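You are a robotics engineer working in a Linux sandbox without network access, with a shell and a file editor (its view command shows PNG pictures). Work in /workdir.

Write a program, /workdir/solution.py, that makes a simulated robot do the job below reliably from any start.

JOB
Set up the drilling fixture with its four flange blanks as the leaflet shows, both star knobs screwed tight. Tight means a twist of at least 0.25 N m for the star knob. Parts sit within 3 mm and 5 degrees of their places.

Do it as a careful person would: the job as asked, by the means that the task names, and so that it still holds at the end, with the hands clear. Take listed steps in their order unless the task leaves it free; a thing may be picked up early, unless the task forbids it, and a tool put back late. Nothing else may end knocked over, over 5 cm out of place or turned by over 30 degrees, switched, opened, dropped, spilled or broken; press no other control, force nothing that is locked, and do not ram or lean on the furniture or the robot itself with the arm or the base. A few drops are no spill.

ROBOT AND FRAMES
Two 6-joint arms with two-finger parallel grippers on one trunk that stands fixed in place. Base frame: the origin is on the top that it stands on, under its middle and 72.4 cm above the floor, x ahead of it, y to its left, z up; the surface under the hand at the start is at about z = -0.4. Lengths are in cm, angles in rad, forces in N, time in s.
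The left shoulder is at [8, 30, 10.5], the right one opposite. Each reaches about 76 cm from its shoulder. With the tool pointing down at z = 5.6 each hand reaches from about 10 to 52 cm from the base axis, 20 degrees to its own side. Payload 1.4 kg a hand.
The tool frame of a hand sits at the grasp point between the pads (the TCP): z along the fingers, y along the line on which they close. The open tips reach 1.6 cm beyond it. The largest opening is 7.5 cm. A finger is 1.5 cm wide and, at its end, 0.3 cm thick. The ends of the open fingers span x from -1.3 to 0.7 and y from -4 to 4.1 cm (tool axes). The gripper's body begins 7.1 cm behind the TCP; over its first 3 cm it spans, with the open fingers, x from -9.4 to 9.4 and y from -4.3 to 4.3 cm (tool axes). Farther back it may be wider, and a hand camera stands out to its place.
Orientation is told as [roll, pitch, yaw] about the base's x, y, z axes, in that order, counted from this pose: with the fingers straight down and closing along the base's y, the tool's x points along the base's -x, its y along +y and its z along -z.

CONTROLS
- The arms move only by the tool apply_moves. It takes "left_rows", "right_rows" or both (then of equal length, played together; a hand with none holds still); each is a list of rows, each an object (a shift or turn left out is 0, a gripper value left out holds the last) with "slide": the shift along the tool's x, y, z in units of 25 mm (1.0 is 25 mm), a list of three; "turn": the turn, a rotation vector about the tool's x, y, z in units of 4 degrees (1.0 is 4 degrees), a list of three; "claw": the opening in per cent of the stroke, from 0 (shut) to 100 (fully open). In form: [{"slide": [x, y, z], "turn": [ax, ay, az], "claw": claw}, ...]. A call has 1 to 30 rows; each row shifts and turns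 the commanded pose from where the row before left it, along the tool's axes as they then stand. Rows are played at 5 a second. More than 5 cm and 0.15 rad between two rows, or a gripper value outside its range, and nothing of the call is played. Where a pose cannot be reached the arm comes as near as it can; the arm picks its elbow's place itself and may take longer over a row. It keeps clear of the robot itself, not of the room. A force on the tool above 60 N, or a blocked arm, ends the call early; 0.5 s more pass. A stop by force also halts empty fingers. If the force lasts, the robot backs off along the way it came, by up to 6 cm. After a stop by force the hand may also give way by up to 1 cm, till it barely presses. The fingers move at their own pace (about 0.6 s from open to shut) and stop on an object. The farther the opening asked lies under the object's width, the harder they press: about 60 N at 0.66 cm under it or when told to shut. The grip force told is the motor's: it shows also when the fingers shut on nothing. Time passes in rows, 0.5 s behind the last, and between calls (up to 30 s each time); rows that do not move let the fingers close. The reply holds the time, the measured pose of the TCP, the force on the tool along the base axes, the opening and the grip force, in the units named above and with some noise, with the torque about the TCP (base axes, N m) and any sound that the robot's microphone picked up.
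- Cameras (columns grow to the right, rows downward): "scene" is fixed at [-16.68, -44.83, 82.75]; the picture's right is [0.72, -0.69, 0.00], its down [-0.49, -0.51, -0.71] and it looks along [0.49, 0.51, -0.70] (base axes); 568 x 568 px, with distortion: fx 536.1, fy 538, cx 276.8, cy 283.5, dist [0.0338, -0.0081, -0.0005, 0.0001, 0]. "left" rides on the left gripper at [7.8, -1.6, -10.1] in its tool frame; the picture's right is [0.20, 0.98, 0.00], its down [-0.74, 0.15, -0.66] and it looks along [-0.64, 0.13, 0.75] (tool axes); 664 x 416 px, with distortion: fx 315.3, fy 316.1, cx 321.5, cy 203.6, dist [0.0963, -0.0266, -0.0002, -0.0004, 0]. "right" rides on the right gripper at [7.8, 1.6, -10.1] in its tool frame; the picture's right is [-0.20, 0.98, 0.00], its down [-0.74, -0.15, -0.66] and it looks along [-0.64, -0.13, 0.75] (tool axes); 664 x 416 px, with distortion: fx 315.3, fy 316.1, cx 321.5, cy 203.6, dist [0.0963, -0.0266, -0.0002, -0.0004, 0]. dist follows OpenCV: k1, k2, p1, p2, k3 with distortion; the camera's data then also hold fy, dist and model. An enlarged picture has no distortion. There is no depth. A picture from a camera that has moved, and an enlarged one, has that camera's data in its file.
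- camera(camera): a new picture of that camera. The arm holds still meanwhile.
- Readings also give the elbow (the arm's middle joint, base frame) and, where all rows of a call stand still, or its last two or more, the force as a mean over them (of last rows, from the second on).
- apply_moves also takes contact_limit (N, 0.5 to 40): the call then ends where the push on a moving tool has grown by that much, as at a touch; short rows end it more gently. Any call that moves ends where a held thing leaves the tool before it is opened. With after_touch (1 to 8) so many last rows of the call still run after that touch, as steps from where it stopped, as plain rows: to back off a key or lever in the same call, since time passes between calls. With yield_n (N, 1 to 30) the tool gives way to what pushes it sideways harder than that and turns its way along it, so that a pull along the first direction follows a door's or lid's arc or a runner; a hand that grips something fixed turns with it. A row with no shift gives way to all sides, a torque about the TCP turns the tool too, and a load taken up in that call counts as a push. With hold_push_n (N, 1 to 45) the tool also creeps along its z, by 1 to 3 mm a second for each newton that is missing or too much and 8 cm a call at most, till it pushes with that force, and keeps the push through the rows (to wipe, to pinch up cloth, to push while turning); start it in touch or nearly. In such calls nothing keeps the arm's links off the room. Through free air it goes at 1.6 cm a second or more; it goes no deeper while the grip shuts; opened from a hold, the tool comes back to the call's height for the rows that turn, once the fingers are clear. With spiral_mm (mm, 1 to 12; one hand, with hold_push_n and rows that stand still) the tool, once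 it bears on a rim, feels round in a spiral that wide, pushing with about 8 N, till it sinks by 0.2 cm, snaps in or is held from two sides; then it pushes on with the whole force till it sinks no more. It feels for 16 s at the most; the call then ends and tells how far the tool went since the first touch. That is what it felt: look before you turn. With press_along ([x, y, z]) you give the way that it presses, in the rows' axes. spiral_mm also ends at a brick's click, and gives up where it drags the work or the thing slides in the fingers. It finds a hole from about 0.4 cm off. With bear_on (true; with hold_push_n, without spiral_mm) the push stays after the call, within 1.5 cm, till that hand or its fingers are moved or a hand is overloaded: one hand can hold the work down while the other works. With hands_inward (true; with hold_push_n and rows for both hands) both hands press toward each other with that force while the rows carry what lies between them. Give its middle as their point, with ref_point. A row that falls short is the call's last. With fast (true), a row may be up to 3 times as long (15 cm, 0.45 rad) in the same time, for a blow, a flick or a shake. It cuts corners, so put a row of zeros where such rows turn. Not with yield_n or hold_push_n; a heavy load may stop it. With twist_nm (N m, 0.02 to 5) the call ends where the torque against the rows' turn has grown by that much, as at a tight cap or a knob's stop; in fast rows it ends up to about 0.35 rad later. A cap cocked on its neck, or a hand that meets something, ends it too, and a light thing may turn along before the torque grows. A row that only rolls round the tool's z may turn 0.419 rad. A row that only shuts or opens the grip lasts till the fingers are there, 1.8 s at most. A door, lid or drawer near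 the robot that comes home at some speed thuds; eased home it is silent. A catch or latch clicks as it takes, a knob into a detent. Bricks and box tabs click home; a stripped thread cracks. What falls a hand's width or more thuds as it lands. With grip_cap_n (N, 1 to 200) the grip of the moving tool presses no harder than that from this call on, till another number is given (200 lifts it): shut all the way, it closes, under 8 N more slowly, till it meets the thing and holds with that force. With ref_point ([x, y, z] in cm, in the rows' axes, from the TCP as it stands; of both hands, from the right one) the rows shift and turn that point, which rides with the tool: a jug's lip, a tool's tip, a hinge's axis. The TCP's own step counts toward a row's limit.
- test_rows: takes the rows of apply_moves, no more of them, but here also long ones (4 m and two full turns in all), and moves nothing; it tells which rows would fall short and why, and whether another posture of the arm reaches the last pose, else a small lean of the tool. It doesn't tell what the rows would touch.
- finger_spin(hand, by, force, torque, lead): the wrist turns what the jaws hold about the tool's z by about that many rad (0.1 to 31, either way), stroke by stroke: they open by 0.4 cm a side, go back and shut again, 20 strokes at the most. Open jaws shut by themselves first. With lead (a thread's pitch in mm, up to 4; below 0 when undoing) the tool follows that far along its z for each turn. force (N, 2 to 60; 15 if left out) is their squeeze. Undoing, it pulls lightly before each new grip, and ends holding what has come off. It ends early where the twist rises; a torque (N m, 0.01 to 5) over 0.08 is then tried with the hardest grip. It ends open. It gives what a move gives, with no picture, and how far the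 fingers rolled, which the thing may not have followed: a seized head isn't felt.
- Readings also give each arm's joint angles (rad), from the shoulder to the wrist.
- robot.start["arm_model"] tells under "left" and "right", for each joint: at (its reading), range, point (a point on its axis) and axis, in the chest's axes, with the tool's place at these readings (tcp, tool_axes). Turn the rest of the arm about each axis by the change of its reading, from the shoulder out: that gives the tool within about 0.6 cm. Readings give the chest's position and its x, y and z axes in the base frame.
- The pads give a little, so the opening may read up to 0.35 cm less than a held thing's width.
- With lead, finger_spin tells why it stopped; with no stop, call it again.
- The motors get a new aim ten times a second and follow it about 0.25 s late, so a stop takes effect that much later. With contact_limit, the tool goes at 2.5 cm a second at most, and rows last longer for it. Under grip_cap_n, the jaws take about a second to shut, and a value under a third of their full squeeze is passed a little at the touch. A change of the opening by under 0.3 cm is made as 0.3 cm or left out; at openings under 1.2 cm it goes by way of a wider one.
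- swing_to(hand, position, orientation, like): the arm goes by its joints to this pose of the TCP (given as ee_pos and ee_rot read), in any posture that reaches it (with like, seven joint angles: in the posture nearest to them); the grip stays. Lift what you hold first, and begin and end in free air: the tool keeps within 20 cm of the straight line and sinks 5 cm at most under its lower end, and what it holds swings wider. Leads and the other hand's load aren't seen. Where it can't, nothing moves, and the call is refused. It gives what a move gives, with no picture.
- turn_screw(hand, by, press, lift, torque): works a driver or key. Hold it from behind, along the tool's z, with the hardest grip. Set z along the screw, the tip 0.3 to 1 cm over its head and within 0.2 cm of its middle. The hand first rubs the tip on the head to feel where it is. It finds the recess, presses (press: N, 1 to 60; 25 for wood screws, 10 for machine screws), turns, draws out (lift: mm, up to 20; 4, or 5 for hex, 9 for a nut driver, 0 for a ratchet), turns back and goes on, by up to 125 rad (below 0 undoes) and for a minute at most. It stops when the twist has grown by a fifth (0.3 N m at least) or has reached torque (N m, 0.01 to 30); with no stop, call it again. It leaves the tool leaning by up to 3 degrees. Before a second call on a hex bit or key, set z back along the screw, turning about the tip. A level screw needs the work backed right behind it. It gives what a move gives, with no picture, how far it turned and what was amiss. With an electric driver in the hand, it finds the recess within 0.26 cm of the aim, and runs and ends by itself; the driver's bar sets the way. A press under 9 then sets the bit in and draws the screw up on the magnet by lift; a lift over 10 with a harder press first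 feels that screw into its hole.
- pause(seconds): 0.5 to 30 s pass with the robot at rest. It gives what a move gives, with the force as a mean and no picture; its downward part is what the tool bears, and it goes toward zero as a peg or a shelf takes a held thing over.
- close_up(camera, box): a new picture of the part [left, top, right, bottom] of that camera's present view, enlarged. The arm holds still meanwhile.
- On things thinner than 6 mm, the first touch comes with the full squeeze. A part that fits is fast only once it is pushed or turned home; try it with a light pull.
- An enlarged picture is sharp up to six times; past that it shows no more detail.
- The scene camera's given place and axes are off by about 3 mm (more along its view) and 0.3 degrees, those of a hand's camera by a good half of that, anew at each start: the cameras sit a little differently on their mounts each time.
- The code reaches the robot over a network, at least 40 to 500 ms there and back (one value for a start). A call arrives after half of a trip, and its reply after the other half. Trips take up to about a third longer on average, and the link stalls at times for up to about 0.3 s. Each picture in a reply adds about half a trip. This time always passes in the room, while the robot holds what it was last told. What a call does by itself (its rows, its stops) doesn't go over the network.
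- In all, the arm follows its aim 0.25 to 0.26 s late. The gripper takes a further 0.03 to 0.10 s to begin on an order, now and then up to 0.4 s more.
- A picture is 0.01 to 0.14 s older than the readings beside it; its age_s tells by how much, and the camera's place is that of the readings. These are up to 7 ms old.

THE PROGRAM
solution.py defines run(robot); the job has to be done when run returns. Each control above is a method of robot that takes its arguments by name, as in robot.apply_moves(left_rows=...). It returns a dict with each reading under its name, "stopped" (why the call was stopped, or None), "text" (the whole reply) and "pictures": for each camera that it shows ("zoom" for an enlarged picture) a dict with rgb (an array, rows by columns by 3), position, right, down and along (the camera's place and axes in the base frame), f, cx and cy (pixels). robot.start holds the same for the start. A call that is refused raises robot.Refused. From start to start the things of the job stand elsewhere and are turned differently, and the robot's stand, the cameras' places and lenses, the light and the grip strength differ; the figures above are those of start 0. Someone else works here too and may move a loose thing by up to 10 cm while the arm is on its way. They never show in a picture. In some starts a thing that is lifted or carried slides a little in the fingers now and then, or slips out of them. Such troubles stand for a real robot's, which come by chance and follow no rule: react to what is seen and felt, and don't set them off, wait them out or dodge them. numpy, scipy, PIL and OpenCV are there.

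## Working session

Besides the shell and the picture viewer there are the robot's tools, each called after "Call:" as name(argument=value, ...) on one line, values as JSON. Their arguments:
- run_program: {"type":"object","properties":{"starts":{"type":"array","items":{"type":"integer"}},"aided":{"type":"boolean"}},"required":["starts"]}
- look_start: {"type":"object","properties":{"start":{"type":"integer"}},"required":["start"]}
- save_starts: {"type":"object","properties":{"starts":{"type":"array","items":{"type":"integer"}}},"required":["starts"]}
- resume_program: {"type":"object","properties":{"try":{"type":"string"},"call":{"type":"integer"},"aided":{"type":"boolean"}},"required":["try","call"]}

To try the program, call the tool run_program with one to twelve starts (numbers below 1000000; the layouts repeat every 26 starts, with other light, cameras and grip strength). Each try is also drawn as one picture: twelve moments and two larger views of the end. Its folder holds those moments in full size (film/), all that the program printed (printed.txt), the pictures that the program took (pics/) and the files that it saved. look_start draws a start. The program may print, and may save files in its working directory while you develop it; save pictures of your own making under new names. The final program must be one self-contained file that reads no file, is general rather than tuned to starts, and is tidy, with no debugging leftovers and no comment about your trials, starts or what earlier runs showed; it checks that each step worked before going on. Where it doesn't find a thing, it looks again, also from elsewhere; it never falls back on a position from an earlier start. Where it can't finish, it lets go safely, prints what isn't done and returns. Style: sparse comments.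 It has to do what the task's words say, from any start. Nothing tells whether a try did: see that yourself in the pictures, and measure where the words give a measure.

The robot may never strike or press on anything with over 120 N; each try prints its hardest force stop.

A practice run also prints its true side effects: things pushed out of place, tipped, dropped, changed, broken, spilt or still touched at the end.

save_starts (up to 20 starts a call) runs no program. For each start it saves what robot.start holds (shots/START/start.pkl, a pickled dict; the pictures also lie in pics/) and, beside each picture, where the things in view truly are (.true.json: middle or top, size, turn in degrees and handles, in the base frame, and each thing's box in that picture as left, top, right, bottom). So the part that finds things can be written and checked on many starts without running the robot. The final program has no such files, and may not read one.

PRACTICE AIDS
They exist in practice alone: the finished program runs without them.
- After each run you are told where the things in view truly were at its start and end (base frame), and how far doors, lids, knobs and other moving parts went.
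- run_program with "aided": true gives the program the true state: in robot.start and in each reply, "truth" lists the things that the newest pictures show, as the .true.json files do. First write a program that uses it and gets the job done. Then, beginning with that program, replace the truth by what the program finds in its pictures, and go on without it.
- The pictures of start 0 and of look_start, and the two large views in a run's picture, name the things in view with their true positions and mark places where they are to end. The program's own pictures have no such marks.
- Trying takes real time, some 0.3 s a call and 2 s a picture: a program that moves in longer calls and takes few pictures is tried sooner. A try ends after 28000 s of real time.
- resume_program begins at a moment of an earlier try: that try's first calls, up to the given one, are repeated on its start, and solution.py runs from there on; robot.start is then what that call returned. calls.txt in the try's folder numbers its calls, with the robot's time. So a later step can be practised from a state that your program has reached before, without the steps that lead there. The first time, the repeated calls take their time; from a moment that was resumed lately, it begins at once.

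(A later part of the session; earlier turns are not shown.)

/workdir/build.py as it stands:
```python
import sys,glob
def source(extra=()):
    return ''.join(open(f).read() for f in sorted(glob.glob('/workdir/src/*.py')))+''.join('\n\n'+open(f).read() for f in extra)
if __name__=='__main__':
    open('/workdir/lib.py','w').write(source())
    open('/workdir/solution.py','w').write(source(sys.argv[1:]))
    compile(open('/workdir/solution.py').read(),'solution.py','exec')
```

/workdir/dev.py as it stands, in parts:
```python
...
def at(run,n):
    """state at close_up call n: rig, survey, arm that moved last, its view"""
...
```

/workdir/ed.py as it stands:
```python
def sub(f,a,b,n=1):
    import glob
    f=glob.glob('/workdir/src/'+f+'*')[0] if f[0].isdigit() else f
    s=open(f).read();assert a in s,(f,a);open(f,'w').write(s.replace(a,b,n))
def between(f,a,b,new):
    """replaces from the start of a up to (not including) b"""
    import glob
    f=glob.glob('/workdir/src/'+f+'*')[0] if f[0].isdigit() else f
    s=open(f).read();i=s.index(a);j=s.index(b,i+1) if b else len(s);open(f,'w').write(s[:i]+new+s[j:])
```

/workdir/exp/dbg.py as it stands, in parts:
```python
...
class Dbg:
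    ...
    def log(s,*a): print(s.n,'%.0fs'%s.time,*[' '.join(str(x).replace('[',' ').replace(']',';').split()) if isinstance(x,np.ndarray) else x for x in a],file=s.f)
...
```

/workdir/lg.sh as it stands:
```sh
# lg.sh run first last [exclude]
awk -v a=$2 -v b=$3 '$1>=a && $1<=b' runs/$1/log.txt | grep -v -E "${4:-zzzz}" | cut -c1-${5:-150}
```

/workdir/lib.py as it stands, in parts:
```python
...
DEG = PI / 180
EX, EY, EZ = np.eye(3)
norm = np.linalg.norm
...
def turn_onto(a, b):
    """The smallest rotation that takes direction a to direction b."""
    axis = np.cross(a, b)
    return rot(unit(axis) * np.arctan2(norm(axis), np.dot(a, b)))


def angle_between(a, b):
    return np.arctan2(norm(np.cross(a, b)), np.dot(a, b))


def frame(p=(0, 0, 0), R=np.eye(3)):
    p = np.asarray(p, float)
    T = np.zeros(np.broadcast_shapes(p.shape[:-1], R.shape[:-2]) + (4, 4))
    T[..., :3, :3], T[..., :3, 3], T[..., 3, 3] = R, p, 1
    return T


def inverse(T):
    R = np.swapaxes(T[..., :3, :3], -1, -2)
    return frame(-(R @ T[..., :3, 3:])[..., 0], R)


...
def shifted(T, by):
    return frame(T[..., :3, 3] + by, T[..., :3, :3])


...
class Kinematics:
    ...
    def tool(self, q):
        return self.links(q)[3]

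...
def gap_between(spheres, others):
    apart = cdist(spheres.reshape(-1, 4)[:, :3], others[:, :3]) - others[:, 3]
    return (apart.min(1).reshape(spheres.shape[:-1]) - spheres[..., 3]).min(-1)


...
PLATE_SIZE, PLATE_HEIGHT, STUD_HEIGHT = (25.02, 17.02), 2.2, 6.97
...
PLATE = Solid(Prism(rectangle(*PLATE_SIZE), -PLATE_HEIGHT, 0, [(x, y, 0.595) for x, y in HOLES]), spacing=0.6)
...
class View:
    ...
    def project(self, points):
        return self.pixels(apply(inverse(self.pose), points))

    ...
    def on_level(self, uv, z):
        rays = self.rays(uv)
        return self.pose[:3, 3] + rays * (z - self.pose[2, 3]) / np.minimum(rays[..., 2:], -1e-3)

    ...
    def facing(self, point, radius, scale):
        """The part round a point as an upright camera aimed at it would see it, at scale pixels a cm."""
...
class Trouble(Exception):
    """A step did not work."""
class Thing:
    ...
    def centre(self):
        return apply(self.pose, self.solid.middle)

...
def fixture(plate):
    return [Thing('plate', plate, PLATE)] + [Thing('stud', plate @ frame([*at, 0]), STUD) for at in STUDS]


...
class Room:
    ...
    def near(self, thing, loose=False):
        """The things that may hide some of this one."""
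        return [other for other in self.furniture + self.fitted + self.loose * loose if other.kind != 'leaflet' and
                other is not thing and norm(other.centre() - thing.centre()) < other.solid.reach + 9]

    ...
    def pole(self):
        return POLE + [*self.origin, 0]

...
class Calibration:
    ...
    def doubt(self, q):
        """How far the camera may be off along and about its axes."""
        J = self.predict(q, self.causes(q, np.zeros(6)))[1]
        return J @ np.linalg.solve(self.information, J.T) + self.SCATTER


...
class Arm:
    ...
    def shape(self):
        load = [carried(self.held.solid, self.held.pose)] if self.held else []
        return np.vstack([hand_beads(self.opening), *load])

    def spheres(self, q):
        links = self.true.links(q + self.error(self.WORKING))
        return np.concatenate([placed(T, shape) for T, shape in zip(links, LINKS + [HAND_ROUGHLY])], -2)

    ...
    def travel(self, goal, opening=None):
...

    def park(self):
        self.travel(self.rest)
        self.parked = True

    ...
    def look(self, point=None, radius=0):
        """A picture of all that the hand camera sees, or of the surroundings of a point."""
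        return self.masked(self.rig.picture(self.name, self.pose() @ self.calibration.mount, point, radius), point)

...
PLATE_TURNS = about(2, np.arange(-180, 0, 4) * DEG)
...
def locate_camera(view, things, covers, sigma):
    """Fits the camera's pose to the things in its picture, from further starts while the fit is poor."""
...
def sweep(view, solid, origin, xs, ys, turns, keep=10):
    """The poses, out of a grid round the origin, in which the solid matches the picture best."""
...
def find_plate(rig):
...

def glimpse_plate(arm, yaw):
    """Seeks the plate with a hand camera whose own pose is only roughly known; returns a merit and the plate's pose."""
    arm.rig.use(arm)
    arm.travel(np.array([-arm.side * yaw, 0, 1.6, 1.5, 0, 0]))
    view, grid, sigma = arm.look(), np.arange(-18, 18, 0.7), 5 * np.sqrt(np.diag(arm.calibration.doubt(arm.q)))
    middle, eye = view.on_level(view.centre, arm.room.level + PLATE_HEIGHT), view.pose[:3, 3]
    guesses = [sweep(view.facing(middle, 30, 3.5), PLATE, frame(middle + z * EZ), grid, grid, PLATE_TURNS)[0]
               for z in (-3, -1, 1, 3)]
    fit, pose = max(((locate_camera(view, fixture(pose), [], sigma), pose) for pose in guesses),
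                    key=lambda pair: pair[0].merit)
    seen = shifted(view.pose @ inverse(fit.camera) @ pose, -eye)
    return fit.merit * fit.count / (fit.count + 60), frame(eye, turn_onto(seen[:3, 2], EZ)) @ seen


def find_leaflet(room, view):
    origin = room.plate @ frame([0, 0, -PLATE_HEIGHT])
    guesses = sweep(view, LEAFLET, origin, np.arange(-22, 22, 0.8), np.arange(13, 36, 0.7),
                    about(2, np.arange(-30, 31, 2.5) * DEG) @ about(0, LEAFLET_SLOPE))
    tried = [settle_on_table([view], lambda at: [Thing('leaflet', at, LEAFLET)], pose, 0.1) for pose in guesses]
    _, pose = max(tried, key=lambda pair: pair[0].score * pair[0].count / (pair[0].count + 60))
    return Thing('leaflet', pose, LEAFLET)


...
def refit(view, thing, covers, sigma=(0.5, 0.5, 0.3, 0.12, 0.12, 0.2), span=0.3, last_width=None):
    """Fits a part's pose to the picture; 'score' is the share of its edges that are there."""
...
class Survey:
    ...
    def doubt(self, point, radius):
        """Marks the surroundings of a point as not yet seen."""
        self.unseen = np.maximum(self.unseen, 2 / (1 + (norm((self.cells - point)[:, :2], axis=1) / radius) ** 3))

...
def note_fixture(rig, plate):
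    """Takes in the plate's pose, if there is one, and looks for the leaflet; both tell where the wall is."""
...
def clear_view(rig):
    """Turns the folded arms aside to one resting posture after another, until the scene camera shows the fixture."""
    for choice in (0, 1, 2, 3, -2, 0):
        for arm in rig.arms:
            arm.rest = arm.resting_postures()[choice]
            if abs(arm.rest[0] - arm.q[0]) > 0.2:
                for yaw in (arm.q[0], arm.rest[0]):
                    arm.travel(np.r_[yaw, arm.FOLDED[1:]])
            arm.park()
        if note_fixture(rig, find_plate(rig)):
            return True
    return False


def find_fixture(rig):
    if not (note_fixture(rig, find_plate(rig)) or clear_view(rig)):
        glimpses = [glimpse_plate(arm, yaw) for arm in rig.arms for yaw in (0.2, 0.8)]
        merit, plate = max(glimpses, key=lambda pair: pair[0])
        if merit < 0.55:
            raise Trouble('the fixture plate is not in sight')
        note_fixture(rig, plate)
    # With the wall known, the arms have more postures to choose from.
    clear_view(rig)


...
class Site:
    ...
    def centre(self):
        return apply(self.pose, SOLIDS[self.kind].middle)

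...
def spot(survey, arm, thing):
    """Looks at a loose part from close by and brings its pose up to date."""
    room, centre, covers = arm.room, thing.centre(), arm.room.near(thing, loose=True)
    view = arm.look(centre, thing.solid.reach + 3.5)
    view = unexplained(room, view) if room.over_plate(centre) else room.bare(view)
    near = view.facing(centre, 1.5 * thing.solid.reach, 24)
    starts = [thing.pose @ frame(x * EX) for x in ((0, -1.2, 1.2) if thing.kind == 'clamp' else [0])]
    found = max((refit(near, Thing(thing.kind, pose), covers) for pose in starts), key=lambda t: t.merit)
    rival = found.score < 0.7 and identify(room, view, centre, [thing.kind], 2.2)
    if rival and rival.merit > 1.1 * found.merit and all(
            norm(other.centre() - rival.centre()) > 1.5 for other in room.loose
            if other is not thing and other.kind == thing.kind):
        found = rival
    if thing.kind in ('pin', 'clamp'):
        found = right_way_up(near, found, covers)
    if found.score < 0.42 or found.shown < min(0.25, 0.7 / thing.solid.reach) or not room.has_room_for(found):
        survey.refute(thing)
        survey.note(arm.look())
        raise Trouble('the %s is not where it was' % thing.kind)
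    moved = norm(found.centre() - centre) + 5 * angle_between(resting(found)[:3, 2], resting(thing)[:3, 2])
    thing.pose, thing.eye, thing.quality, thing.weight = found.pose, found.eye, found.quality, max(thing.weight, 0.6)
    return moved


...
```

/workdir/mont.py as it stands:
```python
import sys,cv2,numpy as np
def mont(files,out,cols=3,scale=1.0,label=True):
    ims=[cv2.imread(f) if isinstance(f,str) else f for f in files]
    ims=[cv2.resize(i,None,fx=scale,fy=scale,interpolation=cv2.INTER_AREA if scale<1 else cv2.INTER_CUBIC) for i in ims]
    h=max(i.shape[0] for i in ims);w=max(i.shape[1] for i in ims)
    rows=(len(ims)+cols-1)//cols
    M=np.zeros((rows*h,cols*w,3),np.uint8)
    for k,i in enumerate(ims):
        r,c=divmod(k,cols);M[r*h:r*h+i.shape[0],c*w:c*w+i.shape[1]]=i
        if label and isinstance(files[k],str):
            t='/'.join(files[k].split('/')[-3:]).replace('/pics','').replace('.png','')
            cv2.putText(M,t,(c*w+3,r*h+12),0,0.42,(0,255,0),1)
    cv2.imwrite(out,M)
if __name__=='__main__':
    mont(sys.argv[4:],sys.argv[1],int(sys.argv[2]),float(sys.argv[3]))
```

View /workdir/runs/043_start206/film.png

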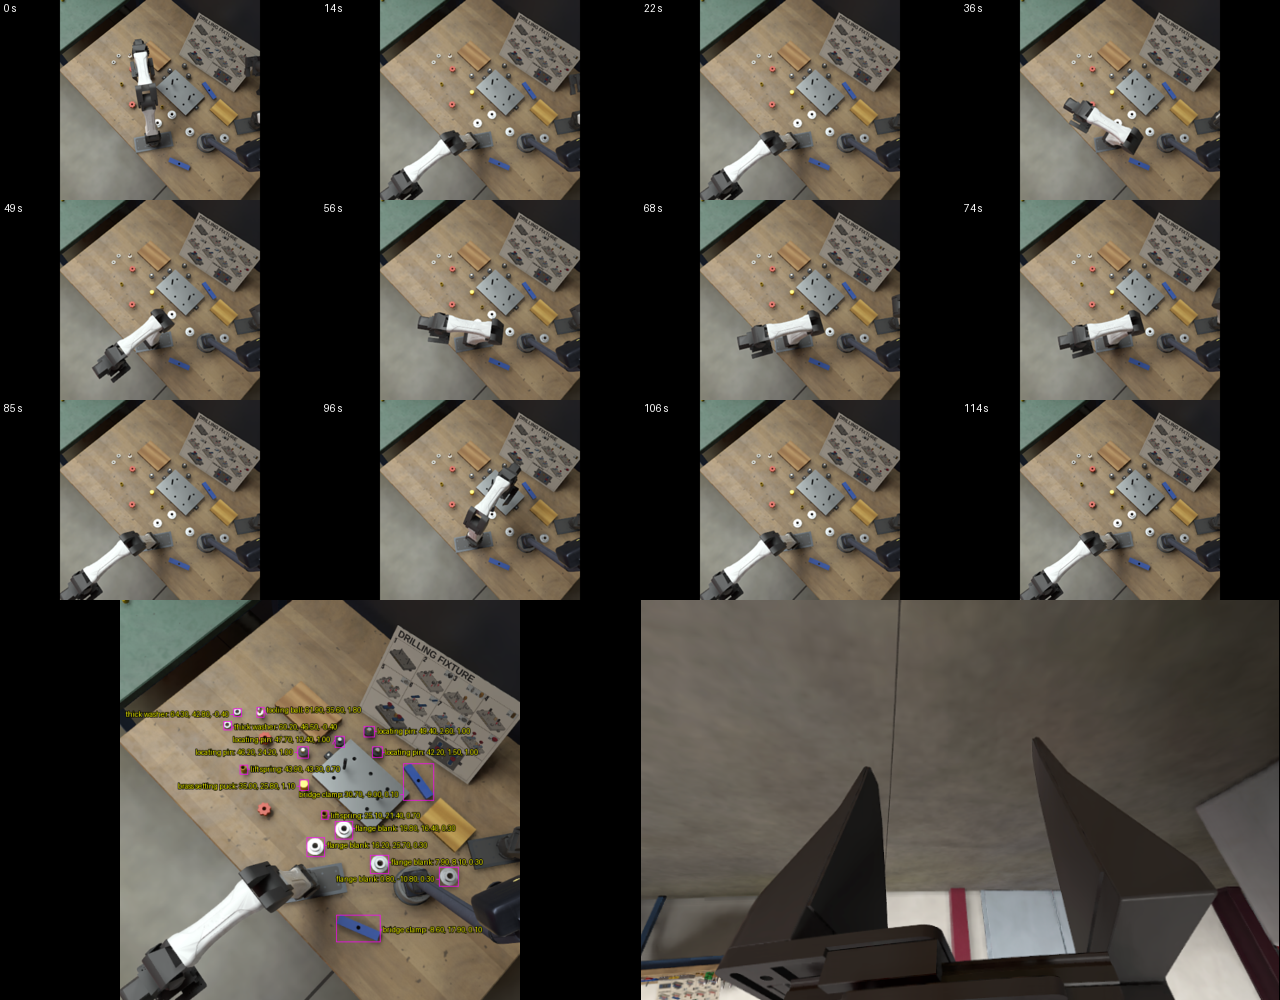

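```bash
cd /workdir && cat > t_e.py <<'E'
from ed import *
between('65','def glimpse_plate','def find_leaflet','''def glimpse_plate(arm, yaw):
    """Seeks the plate with a hand camera, whose own pose is only roughly known as yet."""
    arm.turn_folded(yaw)
    arm.travel(np.array([yaw, 0, 1.6, 1.5, 0, 0]))
    view, grid, sigma = arm.look(), np.arange(-18, 18, 0.7), 5 * np.sqrt(np.diag(arm.calibration.doubt(arm.q)))
    arm.park()
    middle, eye = view.on_level(view.centre, arm.room.level + PLATE_HEIGHT), view.pose[:3, 3]
    guesses = [sweep(view.facing(middle, 30, 3.5), PLATE, frame(middle + z * EZ), grid, grid, PLATE_TURNS)[0]
               for z in (-3, -1, 1, 3)]
    fit, pose = max(((locate_camera(view, fixture(pose), [], sigma), pose) for pose in guesses),
                    key=lambda pair: pair[0].merit)
    if fit.merit * fit.count / (fit.count + 60) < 0.6:
        return None
    seen = shifted(view.pose @ inverse(fit.camera) @ pose, -eye)
    return frame(eye, turn_onto(seen[:3, 2], EZ)) @ seen


''')
sub('60','''    def park(self):
''','''    def turn_folded(self, yaw):
        """Turns the arm on its base while it is folded, which keeps it off a wall that is not yet known."""
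        if abs(yaw - self.q[0]) > 0.2:
            for angle in (self.q[0], yaw):
                self.travel(np.r_[angle, self.FOLDED[1:]])

    def park(self):
        if not self.calibration.sightings:
            self.turn_folded(self.rest[0])
''')
sub('75','''            if abs(arm.rest[0] - arm.q[0]) > 0.2:
                for yaw in (arm.q[0], arm.rest[0]):
                    arm.travel(np.r_[yaw, arm.FOLDED[1:]])
''','')
sub('75','Turns the folded arms aside to one resting posture after another','Takes the arms to one resting posture after another')
between('75','    if not (note_fixture(rig, find_plate(rig)) or clear_view(rig)):','    # With the wall','''    if not (note_fixture(rig, find_plate(rig)) or clear_view(rig) or
            any(note_fixture(rig, glimpse_plate(arm, -arm.side * yaw)) for yaw in (0.8, 0.2, 0.5) for arm in rig.arms)):
        raise Trouble('the fixture plate is not in sight')
''')
E
python t_e.py && python build.py && python lint.py; for s in 221 247 205 182 183 184 188 198; do echo == $s; grep "PRINT Trying" runs/043_start$s/log.txt | cut -c1-120; done; grep "ball" runs/043_start221/log.txt | grep -v note | cut -c1-130 | head -30; echo;  grep "ball" runs/043_start247/log.txt | grep -v note| cut -c1-130 | head -30
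```

```text
once ['run']
attr never read set()
edges unused {'eye'}
== 221
208 442s PRINT Trying again: the right arm fell short (stopped in row 4 (right hand): the held thing left the tool; the 
253 566s PRINT Trying again: the ball is not where it was
386 766s PRINT Trying again: the left arm fell short (stopped in row 4 (left hand): the held thing left the tool; the co
394 778s PRINT Trying again: the flange is not where it was
458 899s PRINT Trying again: the right hand was held up (stopped in row 6 (right hand): the held thing left the tool; th
558 1056s PRINT Trying again: the left arm fell short (stopped in row 4 (left hand): the held thing left the tool; the c
== 247
83 234s PRINT Trying again: the left hand was held up (stopped in row 7 (left hand): the held thing left the tool; the c
197 400s PRINT Trying again: the ball is not where it was
214 437s PRINT Trying again: the ball is not where it was
292 650s PRINT Trying again: the right arm fell short (None)
293 654s PRINT Trying again: the right arm fell short (None)
467 904s PRINT Trying again: the left hand was held up (stopped in row 6 (left hand): the held thing left the tool; the 
== 205
69 161s PRINT Trying again: the right hand does not get there
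== 182
171 376s PRINT Trying again: the left hand was held up (stopped in row 5 (left hand): the held thing left the tool; the 
416 749s PRINT Trying again: the left hand was held up (stopped in row 3 (left hand): the held thing left the tool; the 
== 183
93 204s PRINT Trying again: the pin is not where it was
169 356s PRINT Trying again: no free way for the left arm
169 356s PRINT Trying again: no free way for the left arm
== 184
135 292s PRINT Trying again: the pin is not where it was
173 350s PRINT Trying again: the left arm fell short (stopped in row 17 (left hand): the held thing left the tool; the c
== 188
545 813s PRINT Trying again: the right arm fell short (stopped in row 10 (right hand): the held thing left the tool; the
588 867s PRINT Trying again: the knob is not where it was
== 198
98 242s PRINT Trying again: the left hand was held up (stopped in row 7 (left hand): the held thing left the tool; the c
135 292s PRINT Trying again: the left hand was held up (stopped in row 7 (left hand): the held thing left the tool; the 
179 352s PICK ball left 69.6 21.7 0.8; lean 135 w 2.2 price 67.1 -> 21.2 -6.8 -0.6;
183 374s   spot ball 0.62 1.00 moved 0.25 -0.09 0.01; tilt 96 low -0.02
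195 395s   spot ball 0.68 1.00 moved 0.53 -0.3 -0.1 ; tilt 95 low 0.26
195 395s PICK ball right 13.9 -2.7 1.1; lean -52 w 2.2 price 23.3 -> 27.9 -1.4 0.9;
199 426s   spot ball 0.64 1.00 moved 0.13 0.1 -0.21; tilt 97 low 0.05
214 446s PICK ball left 10.9 -3.1 0.8; lean -105 w 2.2 price 40.8 -> -5.5 -14.1 -0.6;
219 494s   spot ball 0.63 1.00 moved -0.19 0.1 0.22; tilt 97 low 0.17
221 496s   spot ball 0.69 1.00 moved -0.04 -0.02 0.07; tilt 97 low 0.24
232 514s   spot ball 0.59 1.00 moved -0.33 -0.39 -0.15; tilt 96 low 0.03
232 514s PICK ball left 25.5 21.7 0.8; lean -52 w 2.2 price 27.1 -> -20.1 -0.1 0.9;
234 534s   spot ball 0.66 1.00 moved -0.03 -0.07 0. ; tilt 96 low 0.03
253 566s   spot ball 0.26 0.94 moved 0.24 -0.03 -0.08; tilt 3 low 0.30
253 566s PRINT Trying again: the ball is not where it was
262 566s PICK ball left 46.7 24. 2.3; lean 7 w 2.2 price 1.6 -> -0. -4.5 1.2;
264 596s   spot ball 0.70 1.00 moved 0.12 -0.02 -0.11; tilt 1 low -0.11
266 599s   spot ball 0.70 1.00 moved -0.09 -0.04 -0.03; tilt 1 low -0.14
287 624s   SEATED ball 0.4 -0.1 -0.4 0.2 -0.1 -0. ; F [2.7, -2.3, 0.3]
291 628s   DONE ball 0.68 0.92 -0. -0.2 0.1 -0. -0.1 -0. ;

193 383s PICK ball left 70.2 21.4 0.9; lean 135 w 2.2 price 64.3 -> 21.1 -9.8 -0.6;
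197 400s   spot ball 0.27 1.00 moved 0.12 -0.12 0.48; tilt 93 low 0.42
197 400s PRINT Trying again: the ball is not where it was
211 428s PICK ball left 70.8 21.2 0.9; lean 135 w 2.2 price 105.7 -> 17.9 -7.4 -0.6;
214 437s   spot ball 0.22 0.99 moved 0.31 -0.02 -0.04; tilt 94 low 0.01
214 437s PRINT Trying again: the ball is not where it was
259 540s PICK ball left 70.2 21.4 0.9; lean 135 w 2.2 price 81.6 -> 27.4 -0.9 -0.6;
261 575s   spot ball 0.75 1.00 moved 0.3 -0.13 0.88; tilt 95 low 0.85
279 605s   spot ball 0.70 1.00 moved -0.39 -0.16 0.05; tilt 95 low 0.42
279 605s PICK ball right 12.6 -11.5 1.3; lean -45 w 2.2 price 24.6 -> -0. -4.5 1.2;
282 632s   spot ball 0.71 1.00 moved 0.06 0.17 -0.39; tilt 96 low 0.03
300 669s   spot ball 0.66 1.00 moved 0.11 0.03 0.21; tilt 1 low 0.16
300 669s PICK ball left 6.6 11.7 2.6; lean -0 w 2.2 price 1.7 -> -0. -4.5 1.2;
304 683s   spot ball 0.74 1.00 moved -0.15 0.08 -0.18; tilt 1 low -0.01
306 686s   spot ball 0.75 1.04 moved -0.05 0.05 0.1 ; tilt 0 low 0.09
323 703s   SEATED ball 0.1 0.3 -0.3 -0.1 0.1 0. ; F [2.1, -2.3, 1.1]
327 707s   DONE ball 0.77 0.97 0.2 -0.3 0.4 0. -0.1 -0. ;
```

```bash
cd /workdir && ./lg.sh 043_start247 279 300 | cut -c1-170; ./lg.sh 043_start183 160 175 | cut -c1-170; cat src/58_route.py; python - <<'E'
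import glob,cv2,numpy as np
F=['runs/043_start247/ov/0197_spot.jpg','runs/043_start247/ov/0214_spot.jpg','runs/043_start247/ov/0261_spot.jpg','runs/043_start221/ov/0253_spot.jpg','runs/043_start221/ov/0394_spot.jpg','runs/043_start183/ov/0093_spot.jpg','runs/043_start184/ov/0135_spot.jpg','runs/043_start188/ov/0588_spot.jpg']
I=[cv2.resize(cv2.imread(f),(240,240)) for f in F]
cv2.imwrite('/tmp/a.png',np.vstack([np.hstack(I[:4]),np.hstack(I[4:])]))
E
```

```text
279 605s   spot ball 0.70 1.00 moved -0.39 -0.16 0.05; tilt 95 low 0.42
279 605s PICK ball right 12.6 -11.5 1.3; lean -45 w 2.2 price 24.6 -> -0. -4.5 1.2;
280 625s   travel left lag 2. -5. 5. 18. -10. -8.;
281 632s   travel right lag -7. 14. 15. -12. -1. 23.;
282 632s   spot ball 0.71 1.00 moved 0.06 0.17 -0.39; tilt 96 low 0.03
288 642s   settle -1.2 0.5 -1.6 -0.1 0.2 0.3;
291 645s   held 0.48 0.45 change -1.7 1.5 1. -0.7 -0.1 -2.3; vs plan 0.7 1.5 2.5; open 1.66
292 650s TEXT right hand out of reach, approached as far as the arm can: row 14 (row 14: the arm would meet the other arm; short by 0.8 cm and 0.035 r
292 650s PRINT Trying again: the right arm fell short (None)
293 654s TEXT right hand out of reach, approached as far as the arm can: row 1 (row 1: the arm would meet the other arm; short by 4.1 cm and 0.035 rad
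293 654s PRINT Trying again: the right arm fell short (None)
295 662s   travel right lag -2. 15. 1. -14. 79. -5.;
300 669s   spot ball 0.66 1.00 moved 0.11 0.03 0.21; tilt 1 low 0.16
300 669s PICK ball left 6.6 11.7 2.6; lean -0 w 2.2 price 1.7 -> -0. -4.5 1.2;
161 321s   held 0.73 0.72 change 0.2 0. -1.3 0. 0. 0.7; vs plan 0.4 0. -0.3; open 3.1
163 347s   travel left lag 6. 14. -8. 12. 1. -9.;
164 347s   held 0.74 0.72 change 0.1 0.2 0.1 -0. 0.2 -0.4; vs plan 0.4 0.2 -0.2; open 3.1
169 356s   spot pin 0.67 0.99 moved -0.27 0.5 -0.17; tilt 51 low 0.16
169 356s PICK pin left 6.2 13.6 1.1; lean 38 w 3.1 price 4.3 -> 7. -4.5 0.4;
169 356s PRINT Trying again: no free way for the left arm
169 356s PICK pin right 6.2 13.6 1.1; lean 38 w 3.1 price 4.7 -> 7. -4.5 0.4;
169 356s PRINT Trying again: no free way for the left arm
169 356s PICK pin left 6.2 13.6 1.1; lean -30 w 3.1 price 4.8 -> 7. -4.5 0.4;
170 391s   travel left lag 1. 9. 1. -0. -19. -0.;
171 391s   spot pin 0.90 1.00 moved -0.12 0.09 -0.16; tilt 50 low -0.01
173 393s   spot pin 0.84 1.00 moved -0.08 -0.05 -0. ; tilt 50 low -0.00
174 396s   settle 0.3 -0. -0.2 -0.1 0. -0.2;


class Router:
    """Finds a way by the joints that keeps clear of everything, by more the farther it is from its ends."""
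    LEVERS = np.array([22, 22, 16, 10, 8, 6])

    def __init__(self, arm, goal, shape):
        self.arm, self.shape, self.blocks = arm, shape, arm.room.blocks()
        self.ends = np.array([arm.q, goal])
        self.tips = arm.true.tool(self.ends)[:, :3, 3]
        self.allowed = arm.clearance(self.ends, shape, self.blocks, arm.other.q) - 0.1
        self.is_free = functools.lru_cache(None)(self.check)

    def check(self, a, b, margin):
        joints = np.linspace(a, b, int(abs(np.subtract(a, b)) @ self.LEVERS) + 3)[1:]
        away = np.maximum(cdist(self.arm.true.tool(joints)[:, :3, 3], self.tips) - 2, 0)
        needed = np.minimum((self.allowed + 0.09 * margin * away).min(1), margin)
        return (self.arm.clearance(joints, self.shape, self.blocks, self.arm.other.q) >= needed).all()

    def passable(self, way, margin):
        return all(self.is_free(a, b, margin) for a, b in zip(way, way[1:]))

    def posture(self, q):
        low = np.maximum(self.arm.true.low + 0.03, [-9, -9, 0.55, -9, -9, -9])
        return tuple(np.clip(q, low, self.arm.true.high - 0.03))

    def retreats(self, q):
        true = self.arm.true
        lifted, room = true.solve(shifted(true.tool(q), np.outer([2, 5], EZ)))
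        raised = [q + [0, -up, fold, 0, 0, 0] for up, fold in
                  ((0.06, 0), (0.12, 0), (0.25, 0), (0.4, 0), (0.1, -0.3), (0.45, 0.3), (0.8, 0.6))]
        tucked = [[q[0], -0.1, 1.4, 1.3, 0, q[5]], [q[0], *self.arm.FOLDED[1:]]]
        return [[tuple(q)]] + [[tuple(q), self.posture(r)] for r in [*lifted[room > 0.03], *raised, *tucked]]

    def ways(self):
        """Ways to try and their margins: plain ones first, then those that two growing trees offer."""
        trees, rng = [self.retreats(q) for q in self.ends], self.arm.rig.random
        plain = sorted((a + b[::-1] for a, b in itertools.product(*trees)),
                       key=lambda way: abs(np.diff(way, axis=0)).max(1).sum())
        yield from ((way, margin) for margin in (2.0, 1.2) for way in plain)
        trees = [[way for way in tree if self.passable(way, 1.0)] for tree in trees]

        def closest(tree, q):
            return min(tree, key=lambda way: abs(np.subtract(way[-1], q)) @ self.LEVERS)

        for tree in trees * 300:
            aim = rng.uniform([min(self.ends[:, 0]) - 0.4, -0.6, 0.9, 0.2, -0.8, -1.9],
                              [max(self.ends[:, 0]) + 0.4, 0.9, 2.4, 1.5, 0.8, 1.9])
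            aim[2] -= aim[1]
            way = closest(tree, aim)
            node = self.posture(way[-1] + (aim - way[-1]) * rng.uniform(0.2, 0.9) ** 2)
            if self.is_free(way[-1], node, 1.0):
                tree.append(way + [node])
                yield closest(trees[0], node) + closest(trees[1], node)[::-1], 1.0

    def waypoints(self):
        for way, margin in self.ways():
            if self.passable(way, margin):
                path = [way[0]]
                for node, after in zip(way[1:], way[2:]):
                    if not self.is_free(path[-1], after, margin):
                        path.append(node)
                return np.array(path[1:] + [way[-1]])
        raise Trouble('no free way for the %s arm' % self.arm.name)[ WARN:0@0.023] global loadsave.cpp:275 findDecoder imread_('runs/043_start188/ov/0588_spot.jpg'): can't open/read file: check file path/integrity
Traceback (most recent call last):
  File "<stdin>", line 3, in <module>
cv2.error: OpenCV(4.12.0) /io/opencv/modules/imgproc/src/resize.cpp:4208: error: (-215:Assertion failed) !ssize.empty() in function 'resize'
```

View /tmp/a.png

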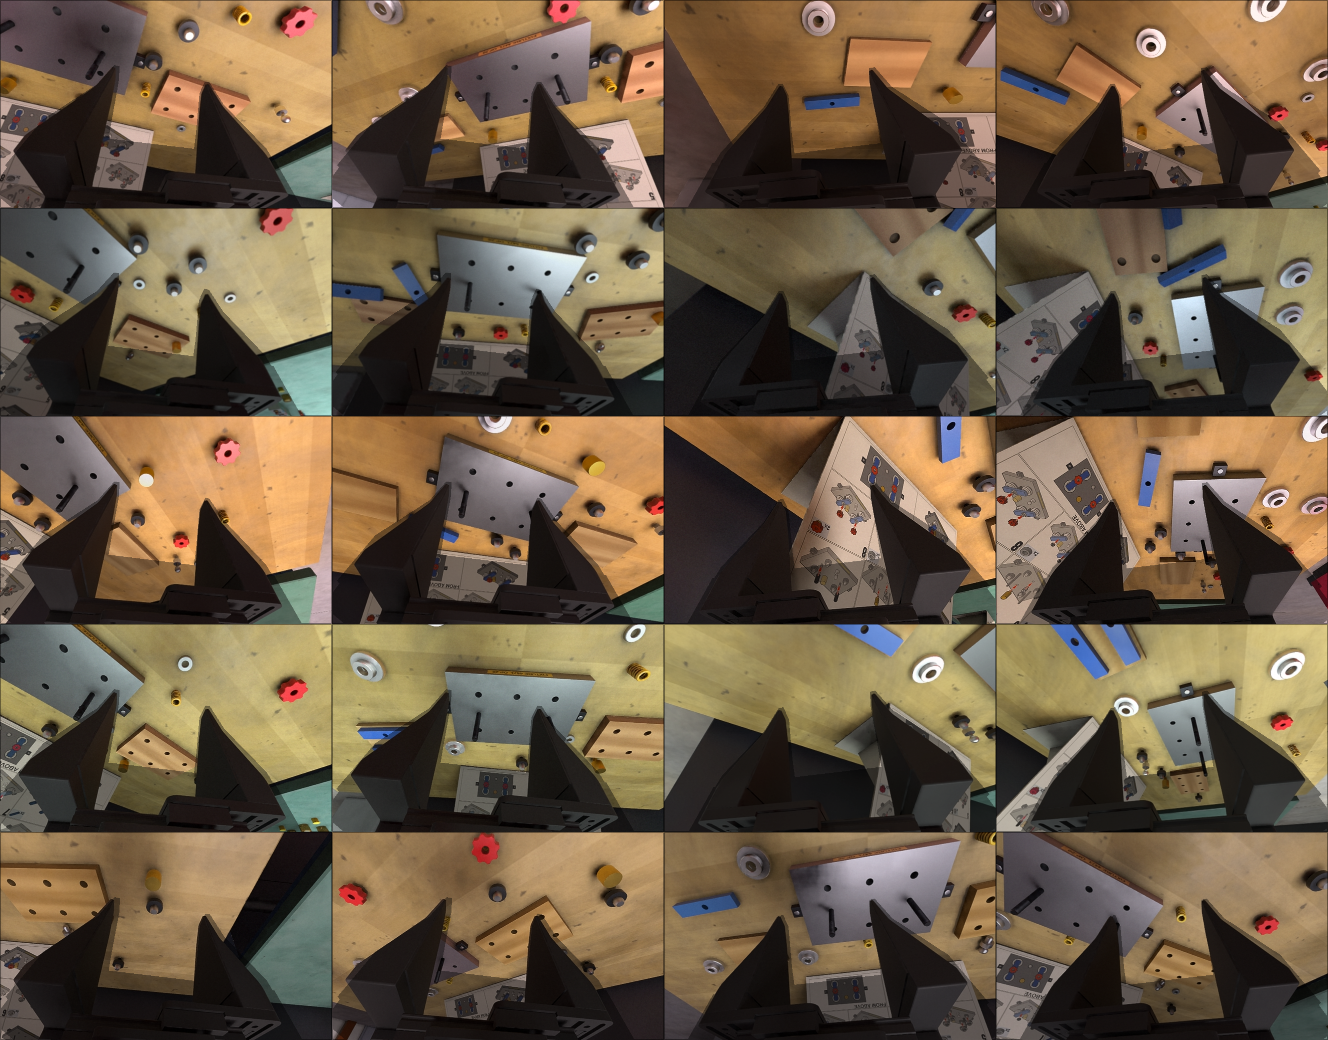

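```bash
cd /workdir && python - <<'E'
import glob,cv2,numpy as np,os
F=[('247',197),('247',214),('247',261),('221',253),('221',394),('183',93),('184',135),('188',588)]
I=[]
for r,n in F:
    f=[f for f in sorted(glob.glob(f'runs/043_start{r}/ov/*spot.jpg')) if int(os.path.basename(f)[:4])<=n][-1]
    I.append(cv2.resize(cv2.imread(f),(240,240)))
cv2.imwrite('/tmp/b.png',np.vstack([np.hstack(I[:4]),np.hstack(I[4:])]))
E
```

```text
(no output)
```

View /tmp/b.png

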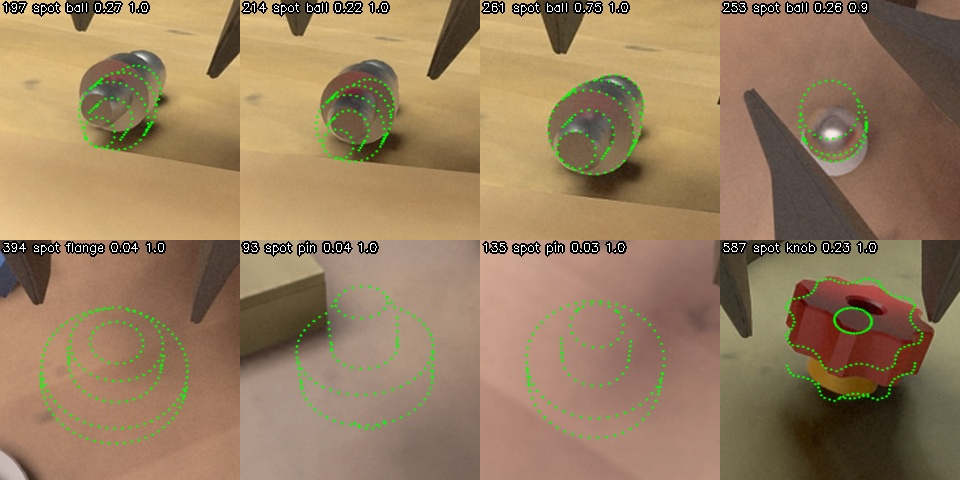

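```bash
cd /workdir && cat > t_e.py <<'E'
from ed import *
sub('85','''    near = view.facing(centre, 1.5 * thing.solid.reach, 24)
    starts = [thing.pose @ frame(x * EX) for x in ((0, -1.2, 1.2) if thing.kind == 'clamp' else [0])]
    found = max((refit(near, Thing(thing.kind, pose), covers) for pose in starts), key=lambda t: t.merit)
''','''    near = view.facing(centre, 1.25 * thing.solid.reach + 1.2, 24)

    def best_fit(starts):
        return max((refit(near, Thing(thing.kind, pose), covers) for pose in starts), key=lambda t: t.merit)

    found = best_fit(thing.pose @ frame(x * EX) for x in ((0, -1.2, 1.2) if thing.kind == 'clamp' else [0]))
    if found.score < 0.55:
        steps = itertools.product(np.linspace(-1.2, 1.2, 5), repeat=2)
        aside = best_fit(shifted(thing.pose, near.pose[:3, :2] @ step) for step in steps)
        found = aside if aside.score > 0.57 else found
''')
E
python t_e.py && python build.py && python lint.py; cat > t_a.py <<'E'
from dev import *
import lib,time
np.set_printoptions(precision=2,suppress=True)
for run,n,kind,c in [('043_start247',197,'ball',(70,21)),('043_start247',214,'ball',(70,21)),('041_start169',195,'ball',(70,21)),('041_start169',204,'ball',(70,21)),('043_start221',394,'flange',None),('043_start188',587,'knob',None)]:
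    for k in (n-1,n):
        rig,s,a,v=at(run,k)
        if v is not None and v.f>400: break
    if v is None: print('none');continue
    ts=[t for t in rig.room.loose if t.kind==kind];t=min(ts,key=lambda t:norm(v.project(t.centre())-np.array(v.rgb.shape[1::-1])/2))
    a.look=lambda *x:v;s.note=lambda v:0;p=t.centre();t0=time.time()
    try: print(run,k,spot(s,a,t),t.centre()-p,t.quality,angle_between(t.pose[:3,2],EZ)/DEG,time.time()-t0)
    except Trouble as e: print(run,k,e,time.time()-t0)
rig,s,a,v=at('043_start247',293)
M=[m for m in pickle.load(open('runs/043_start247/moves.pkl','rb')) if 290<=m['n']<=295]
for m in M:
    print(m['n'],m['q0'],m['cmd'],m['q1'],a.other.q)
    for q in (m['q1'],*m['cmd']): print(a.true.tool(q)[:3,3],gap_between(a.spheres(q),a.other.spheres(a.other.q)),gap_between(a.spheres(q),rig.room.pole()))
E
python t_a.py; grep -n "ARM_BASES\|^STAND\|^POLE\|^LINKS\|^HAND_ROUGHLY\|^UPPER_ARM" -A3 src/25_clear.py src/30_shapes.py src/35_parts.py | cut -c1-170; grep "^292 \|^293 " runs/043_start247/calls.txt | cut -c1-400
```

```text
once ['run']
attr never read set()
edges unused {'eye'}
043_start247 196 1.3401374660791074 [-0.03 -0.18  1.14] 0.5713405685774973 94.86387149473839 0.4127838611602783
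043_start247 213 1.0932802826200125 [-0.5  -0.02  0.94] 0.2169838327889917 94.95482315076424 0.4180779457092285
041_start169 195 0.9579191803219784 [-0.16 -0.13  0.89] 0.5120838577020742 89.17040332947913 0.42224693298339844
041_start169 204 1.7298161441567157 [-0.52 -0.12  1.03] 0.5343430426063913 88.79960013135168 0.42789316177368164
043_start221 393 0.4372417145968822 [-0.13 -0.18  0.38] 0.24283262594958743 4.330509441515302 0.475388765335083
043_start188 586 2.5579219801999775 [0.21 0.26 0.67] 0.3258751409412213 20.733355257124018 0.5306334495544434
291 [ 0.63 -0.82  2.76  0.69  0.84  0.96] [[ 1.42  0.53  1.21  0.79 -0.77  1.72]
 [ 1.42  0.62  1.51  0.77 -0.75  1.71]
 [ 1.42  0.63  1.54  0.77 -0.75  1.71]] [ 1.41  0.5   1.25  0.79 -0.69  1.68] [ 1.31 -0.5   2.    1.44  0.02  0.  ]
[28.81 16.97 20.95] 4.513973448347146 12.900180387436414
[28.91 17.51 21.77] 3.9131400677579626 12.461801053798695
[28.6  12.7   7.78] 6.127212161196207 10.936283723924337
[28.49 11.93  6.52] 6.584154670242162 10.718829862583789
292 [ 1.41  0.5   1.25  0.79 -0.69  1.68] [[ 1.41 -0.32  1.86  0.77 -0.69  1.68]
 [ 2.13 -0.66  2.47  1.13 -0.76  1.08]
 [ 2.12 -0.26  2.46  1.11 -0.73  1.1 ]
 [ 2.12 -0.23  2.46  1.11 -0.73  1.1 ]] [ 1.41  0.5   1.25  0.8  -0.71  1.69] [ 1.31 -0.5   2.    1.44  0.02  0.  ]
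[28.94 16.79 21.19] 4.485425324721598 12.883869920137414
[25.74 -1.59 30.59] 15.33805540106463 13.266235335507776
[ 12.59 -12.13  14.2 ] 26.58827175546504 6.278610081238464
[ 11.92 -11.09   9.77] 25.27814432231935 3.152879158324716
[ 11.93 -11.11   9.4 ] 25.271719982773647 3.0029001646598794
293 [ 1.41  0.5   1.25  0.8  -0.71  1.69] [[ 1.19 -0.51  2.01  1.46  0.01 -0.01]
 [ 1.19  0.61  1.47  1.12  0.83 -1.47]
 [ 1.19  0.63  1.46  1.11  0.84 -1.5 ]] [ 1.2   0.62  1.46  1.12  0.77 -1.5 ] [ 1.31 -0.5   2.    1.44  0.02  0.  ]
[ 8.19 12.8   8.77] 7.114206108513948 4.782305135705894
[ 11.66 -17.94  16.59] 24.276544587352152 12.12605980280533
[ 7.72 12.82  9.71] 7.281993539265675 4.968441705567011
[ 7.76 13.3   9.34] 7.033830202348736 5.181367732901645
295 [ 1.2   0.62  1.46  1.12  0.77 -1.5 ] [[ 1.19  0.67  1.5   1.06  0.81 -1.48]
 [ 1.2   0.67  1.54  1.02  0.83 -1.47]
 [ 1.2   0.68  1.57  0.98  0.85 -1.47]] [ 1.2   0.67  1.53  1.    0.79 -1.49] [ 1.31 -0.5   2.    1.44  0.02  0.  ]
[ 8.11 12.83  5.33] 8.460505779909738 3.7055090837334195
[ 7.84 12.74  6.38] 8.2419532822518 3.7780947415152895
[ 7.6  12.56  5.71] 8.660805238150864 3.3409995314205805
[ 7.36 12.38  5.04] 9.104465523770571 2.9292932274920975
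src/25_clear.py:16:LINKS = [np.vstack([beads((0, 0, 0), (0, 0, 22), 4.2, 6), [0, 0, 26.4, 5.2]]),
src/25_clear.py-17-         np.vstack([[-5, 0, 5, 5], beads((-4.5, 0, 8), (0, 0, 25.2), 3.8, 6)]),
src/25_clear.py-18-         np.array([[0, 0, -3, 3.6], [4.5, 0, -3, 3.2], [6.5, 0, -7.4, 3.9]])]
src/25_clear.py:19:HAND_ROUGHLY = np.array([[-4.4, 0, -14, 4], [-4.4, 0, -6.5, 7.8], [0, 0, -1.5, 5.6],
src/25_clear.py-20-                         [2, 0, -11, 2.5], [7, 0, -10.6, 3.8]])
src/25_clear.py-21-FINGER_RIDGES = [[(0.57, 0.26, 1.6), (0.59, 0.73, -1.11), (0.62, 1.74, -3.6)],
src/25_clear.py-22-                 [(0.57, 0.26, 1.6), (0.57, 0, 1.6), (-0.57, 0, 1.6), (-2.32, 0, -0.6), (-4.64, 0.2, -3)]]
--
src/25_clear.py:91:UPPER_ARM = [slab(8.2, 5.4, 0, 30), Block(frame(R=about(0, PI / 2)), (4.4, 3.3))]
src/25_clear.py:92:ARM_BASES = [slab(9.2, width, -1, top, (6, y)) for width, top in ((22, 2), (18.8, 6.3)) for y in (30, -30)]
src/25_clear.py:93:POLE = np.vstack([[0, 0, 3, 5.4], beads((0, 0, 8), (-15.6, 0, 55), 3.4, 17), beads((-16, 0, 58), (-17, 0, 66), 3, 4),
src/25_clear.py-94-                  beads((-11.3, -3.3, 66), (-11.3, 3.3, 66), 3.1, 4)])
src/25_clear.py:95:STAND = [column(5.6, -1, 0.7), column(4.95, 0, 9), slab(9, 22, -1, 1, (5.2, 30)), slab(9, 22, -1, 1, (5.2, -30)),
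src/25_clear.py-96-         slab(7.6, 9, 0, 9, (6, 30)), slab(7.6, 9, 0, 9, (6, -30))]
292 650.4 s apply_moves
293 653.5 s apply_moves
```

```bash
cd /workdir && grep -l "meet the other arm" runs/0*/log.txt | tr '\n' ' '; cat > t_a.py <<'E'
from dev import *
np.set_printoptions(precision=1,suppress=True)
for f in sorted(glob.glob('runs/0[34]*/log.txt')):
    run=f.split('/')[1]
    for l in open(f):
        if 'meet the other arm' in l:
            n=int(l.split()[0])
            try: rig,s,a,v=at(run,n)
            except Exception as e: print(run,n,repr(e));continue
            A,B=a.spheres(a.q),a.other.spheres(a.other.q);G=cdist(A[:,:3],B[:,:3])-A[:,3:]-B[:,3]
            i,j=np.unravel_index(G.argmin(),G.shape);print(run,n,'%.1f'%G.min(),i,j,A[i],B[j],l[100:170].strip())
E
python t_a.py; grep -h "out of reach" runs/0[34]*/log.txt | sed 's/.*(row [0-9]*: //; s/; short.*//' | sort | uniq -c
```

```text
runs/029_start21/log.txt runs/030_start50/log.txt runs/043_start247/log.txt 030_start50 227 3.3 21 6 [  3.8 -13.1  26.9   3.8] [ -2.3 -21.8  33.2   5.2] meet the other arm; short by 1.2 cm and 0.035 rad)
043_start247 292 4.5 16 6 [14.2 18.5 31.6  3.9] [ 0.9 19.6 34.1  5.2] ld meet the other arm; short by 0.8 cm and 0.035 rad)
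043_start247 293 4.5 16 6 [14.2 18.5 31.6  3.9] [ 0.9 19.6 34.1  5.2] meet the other arm; short by 4.1 cm and 0.035 rad)
      3 the arm would meet the other arm
     43 the arm would meet the robot's body
```

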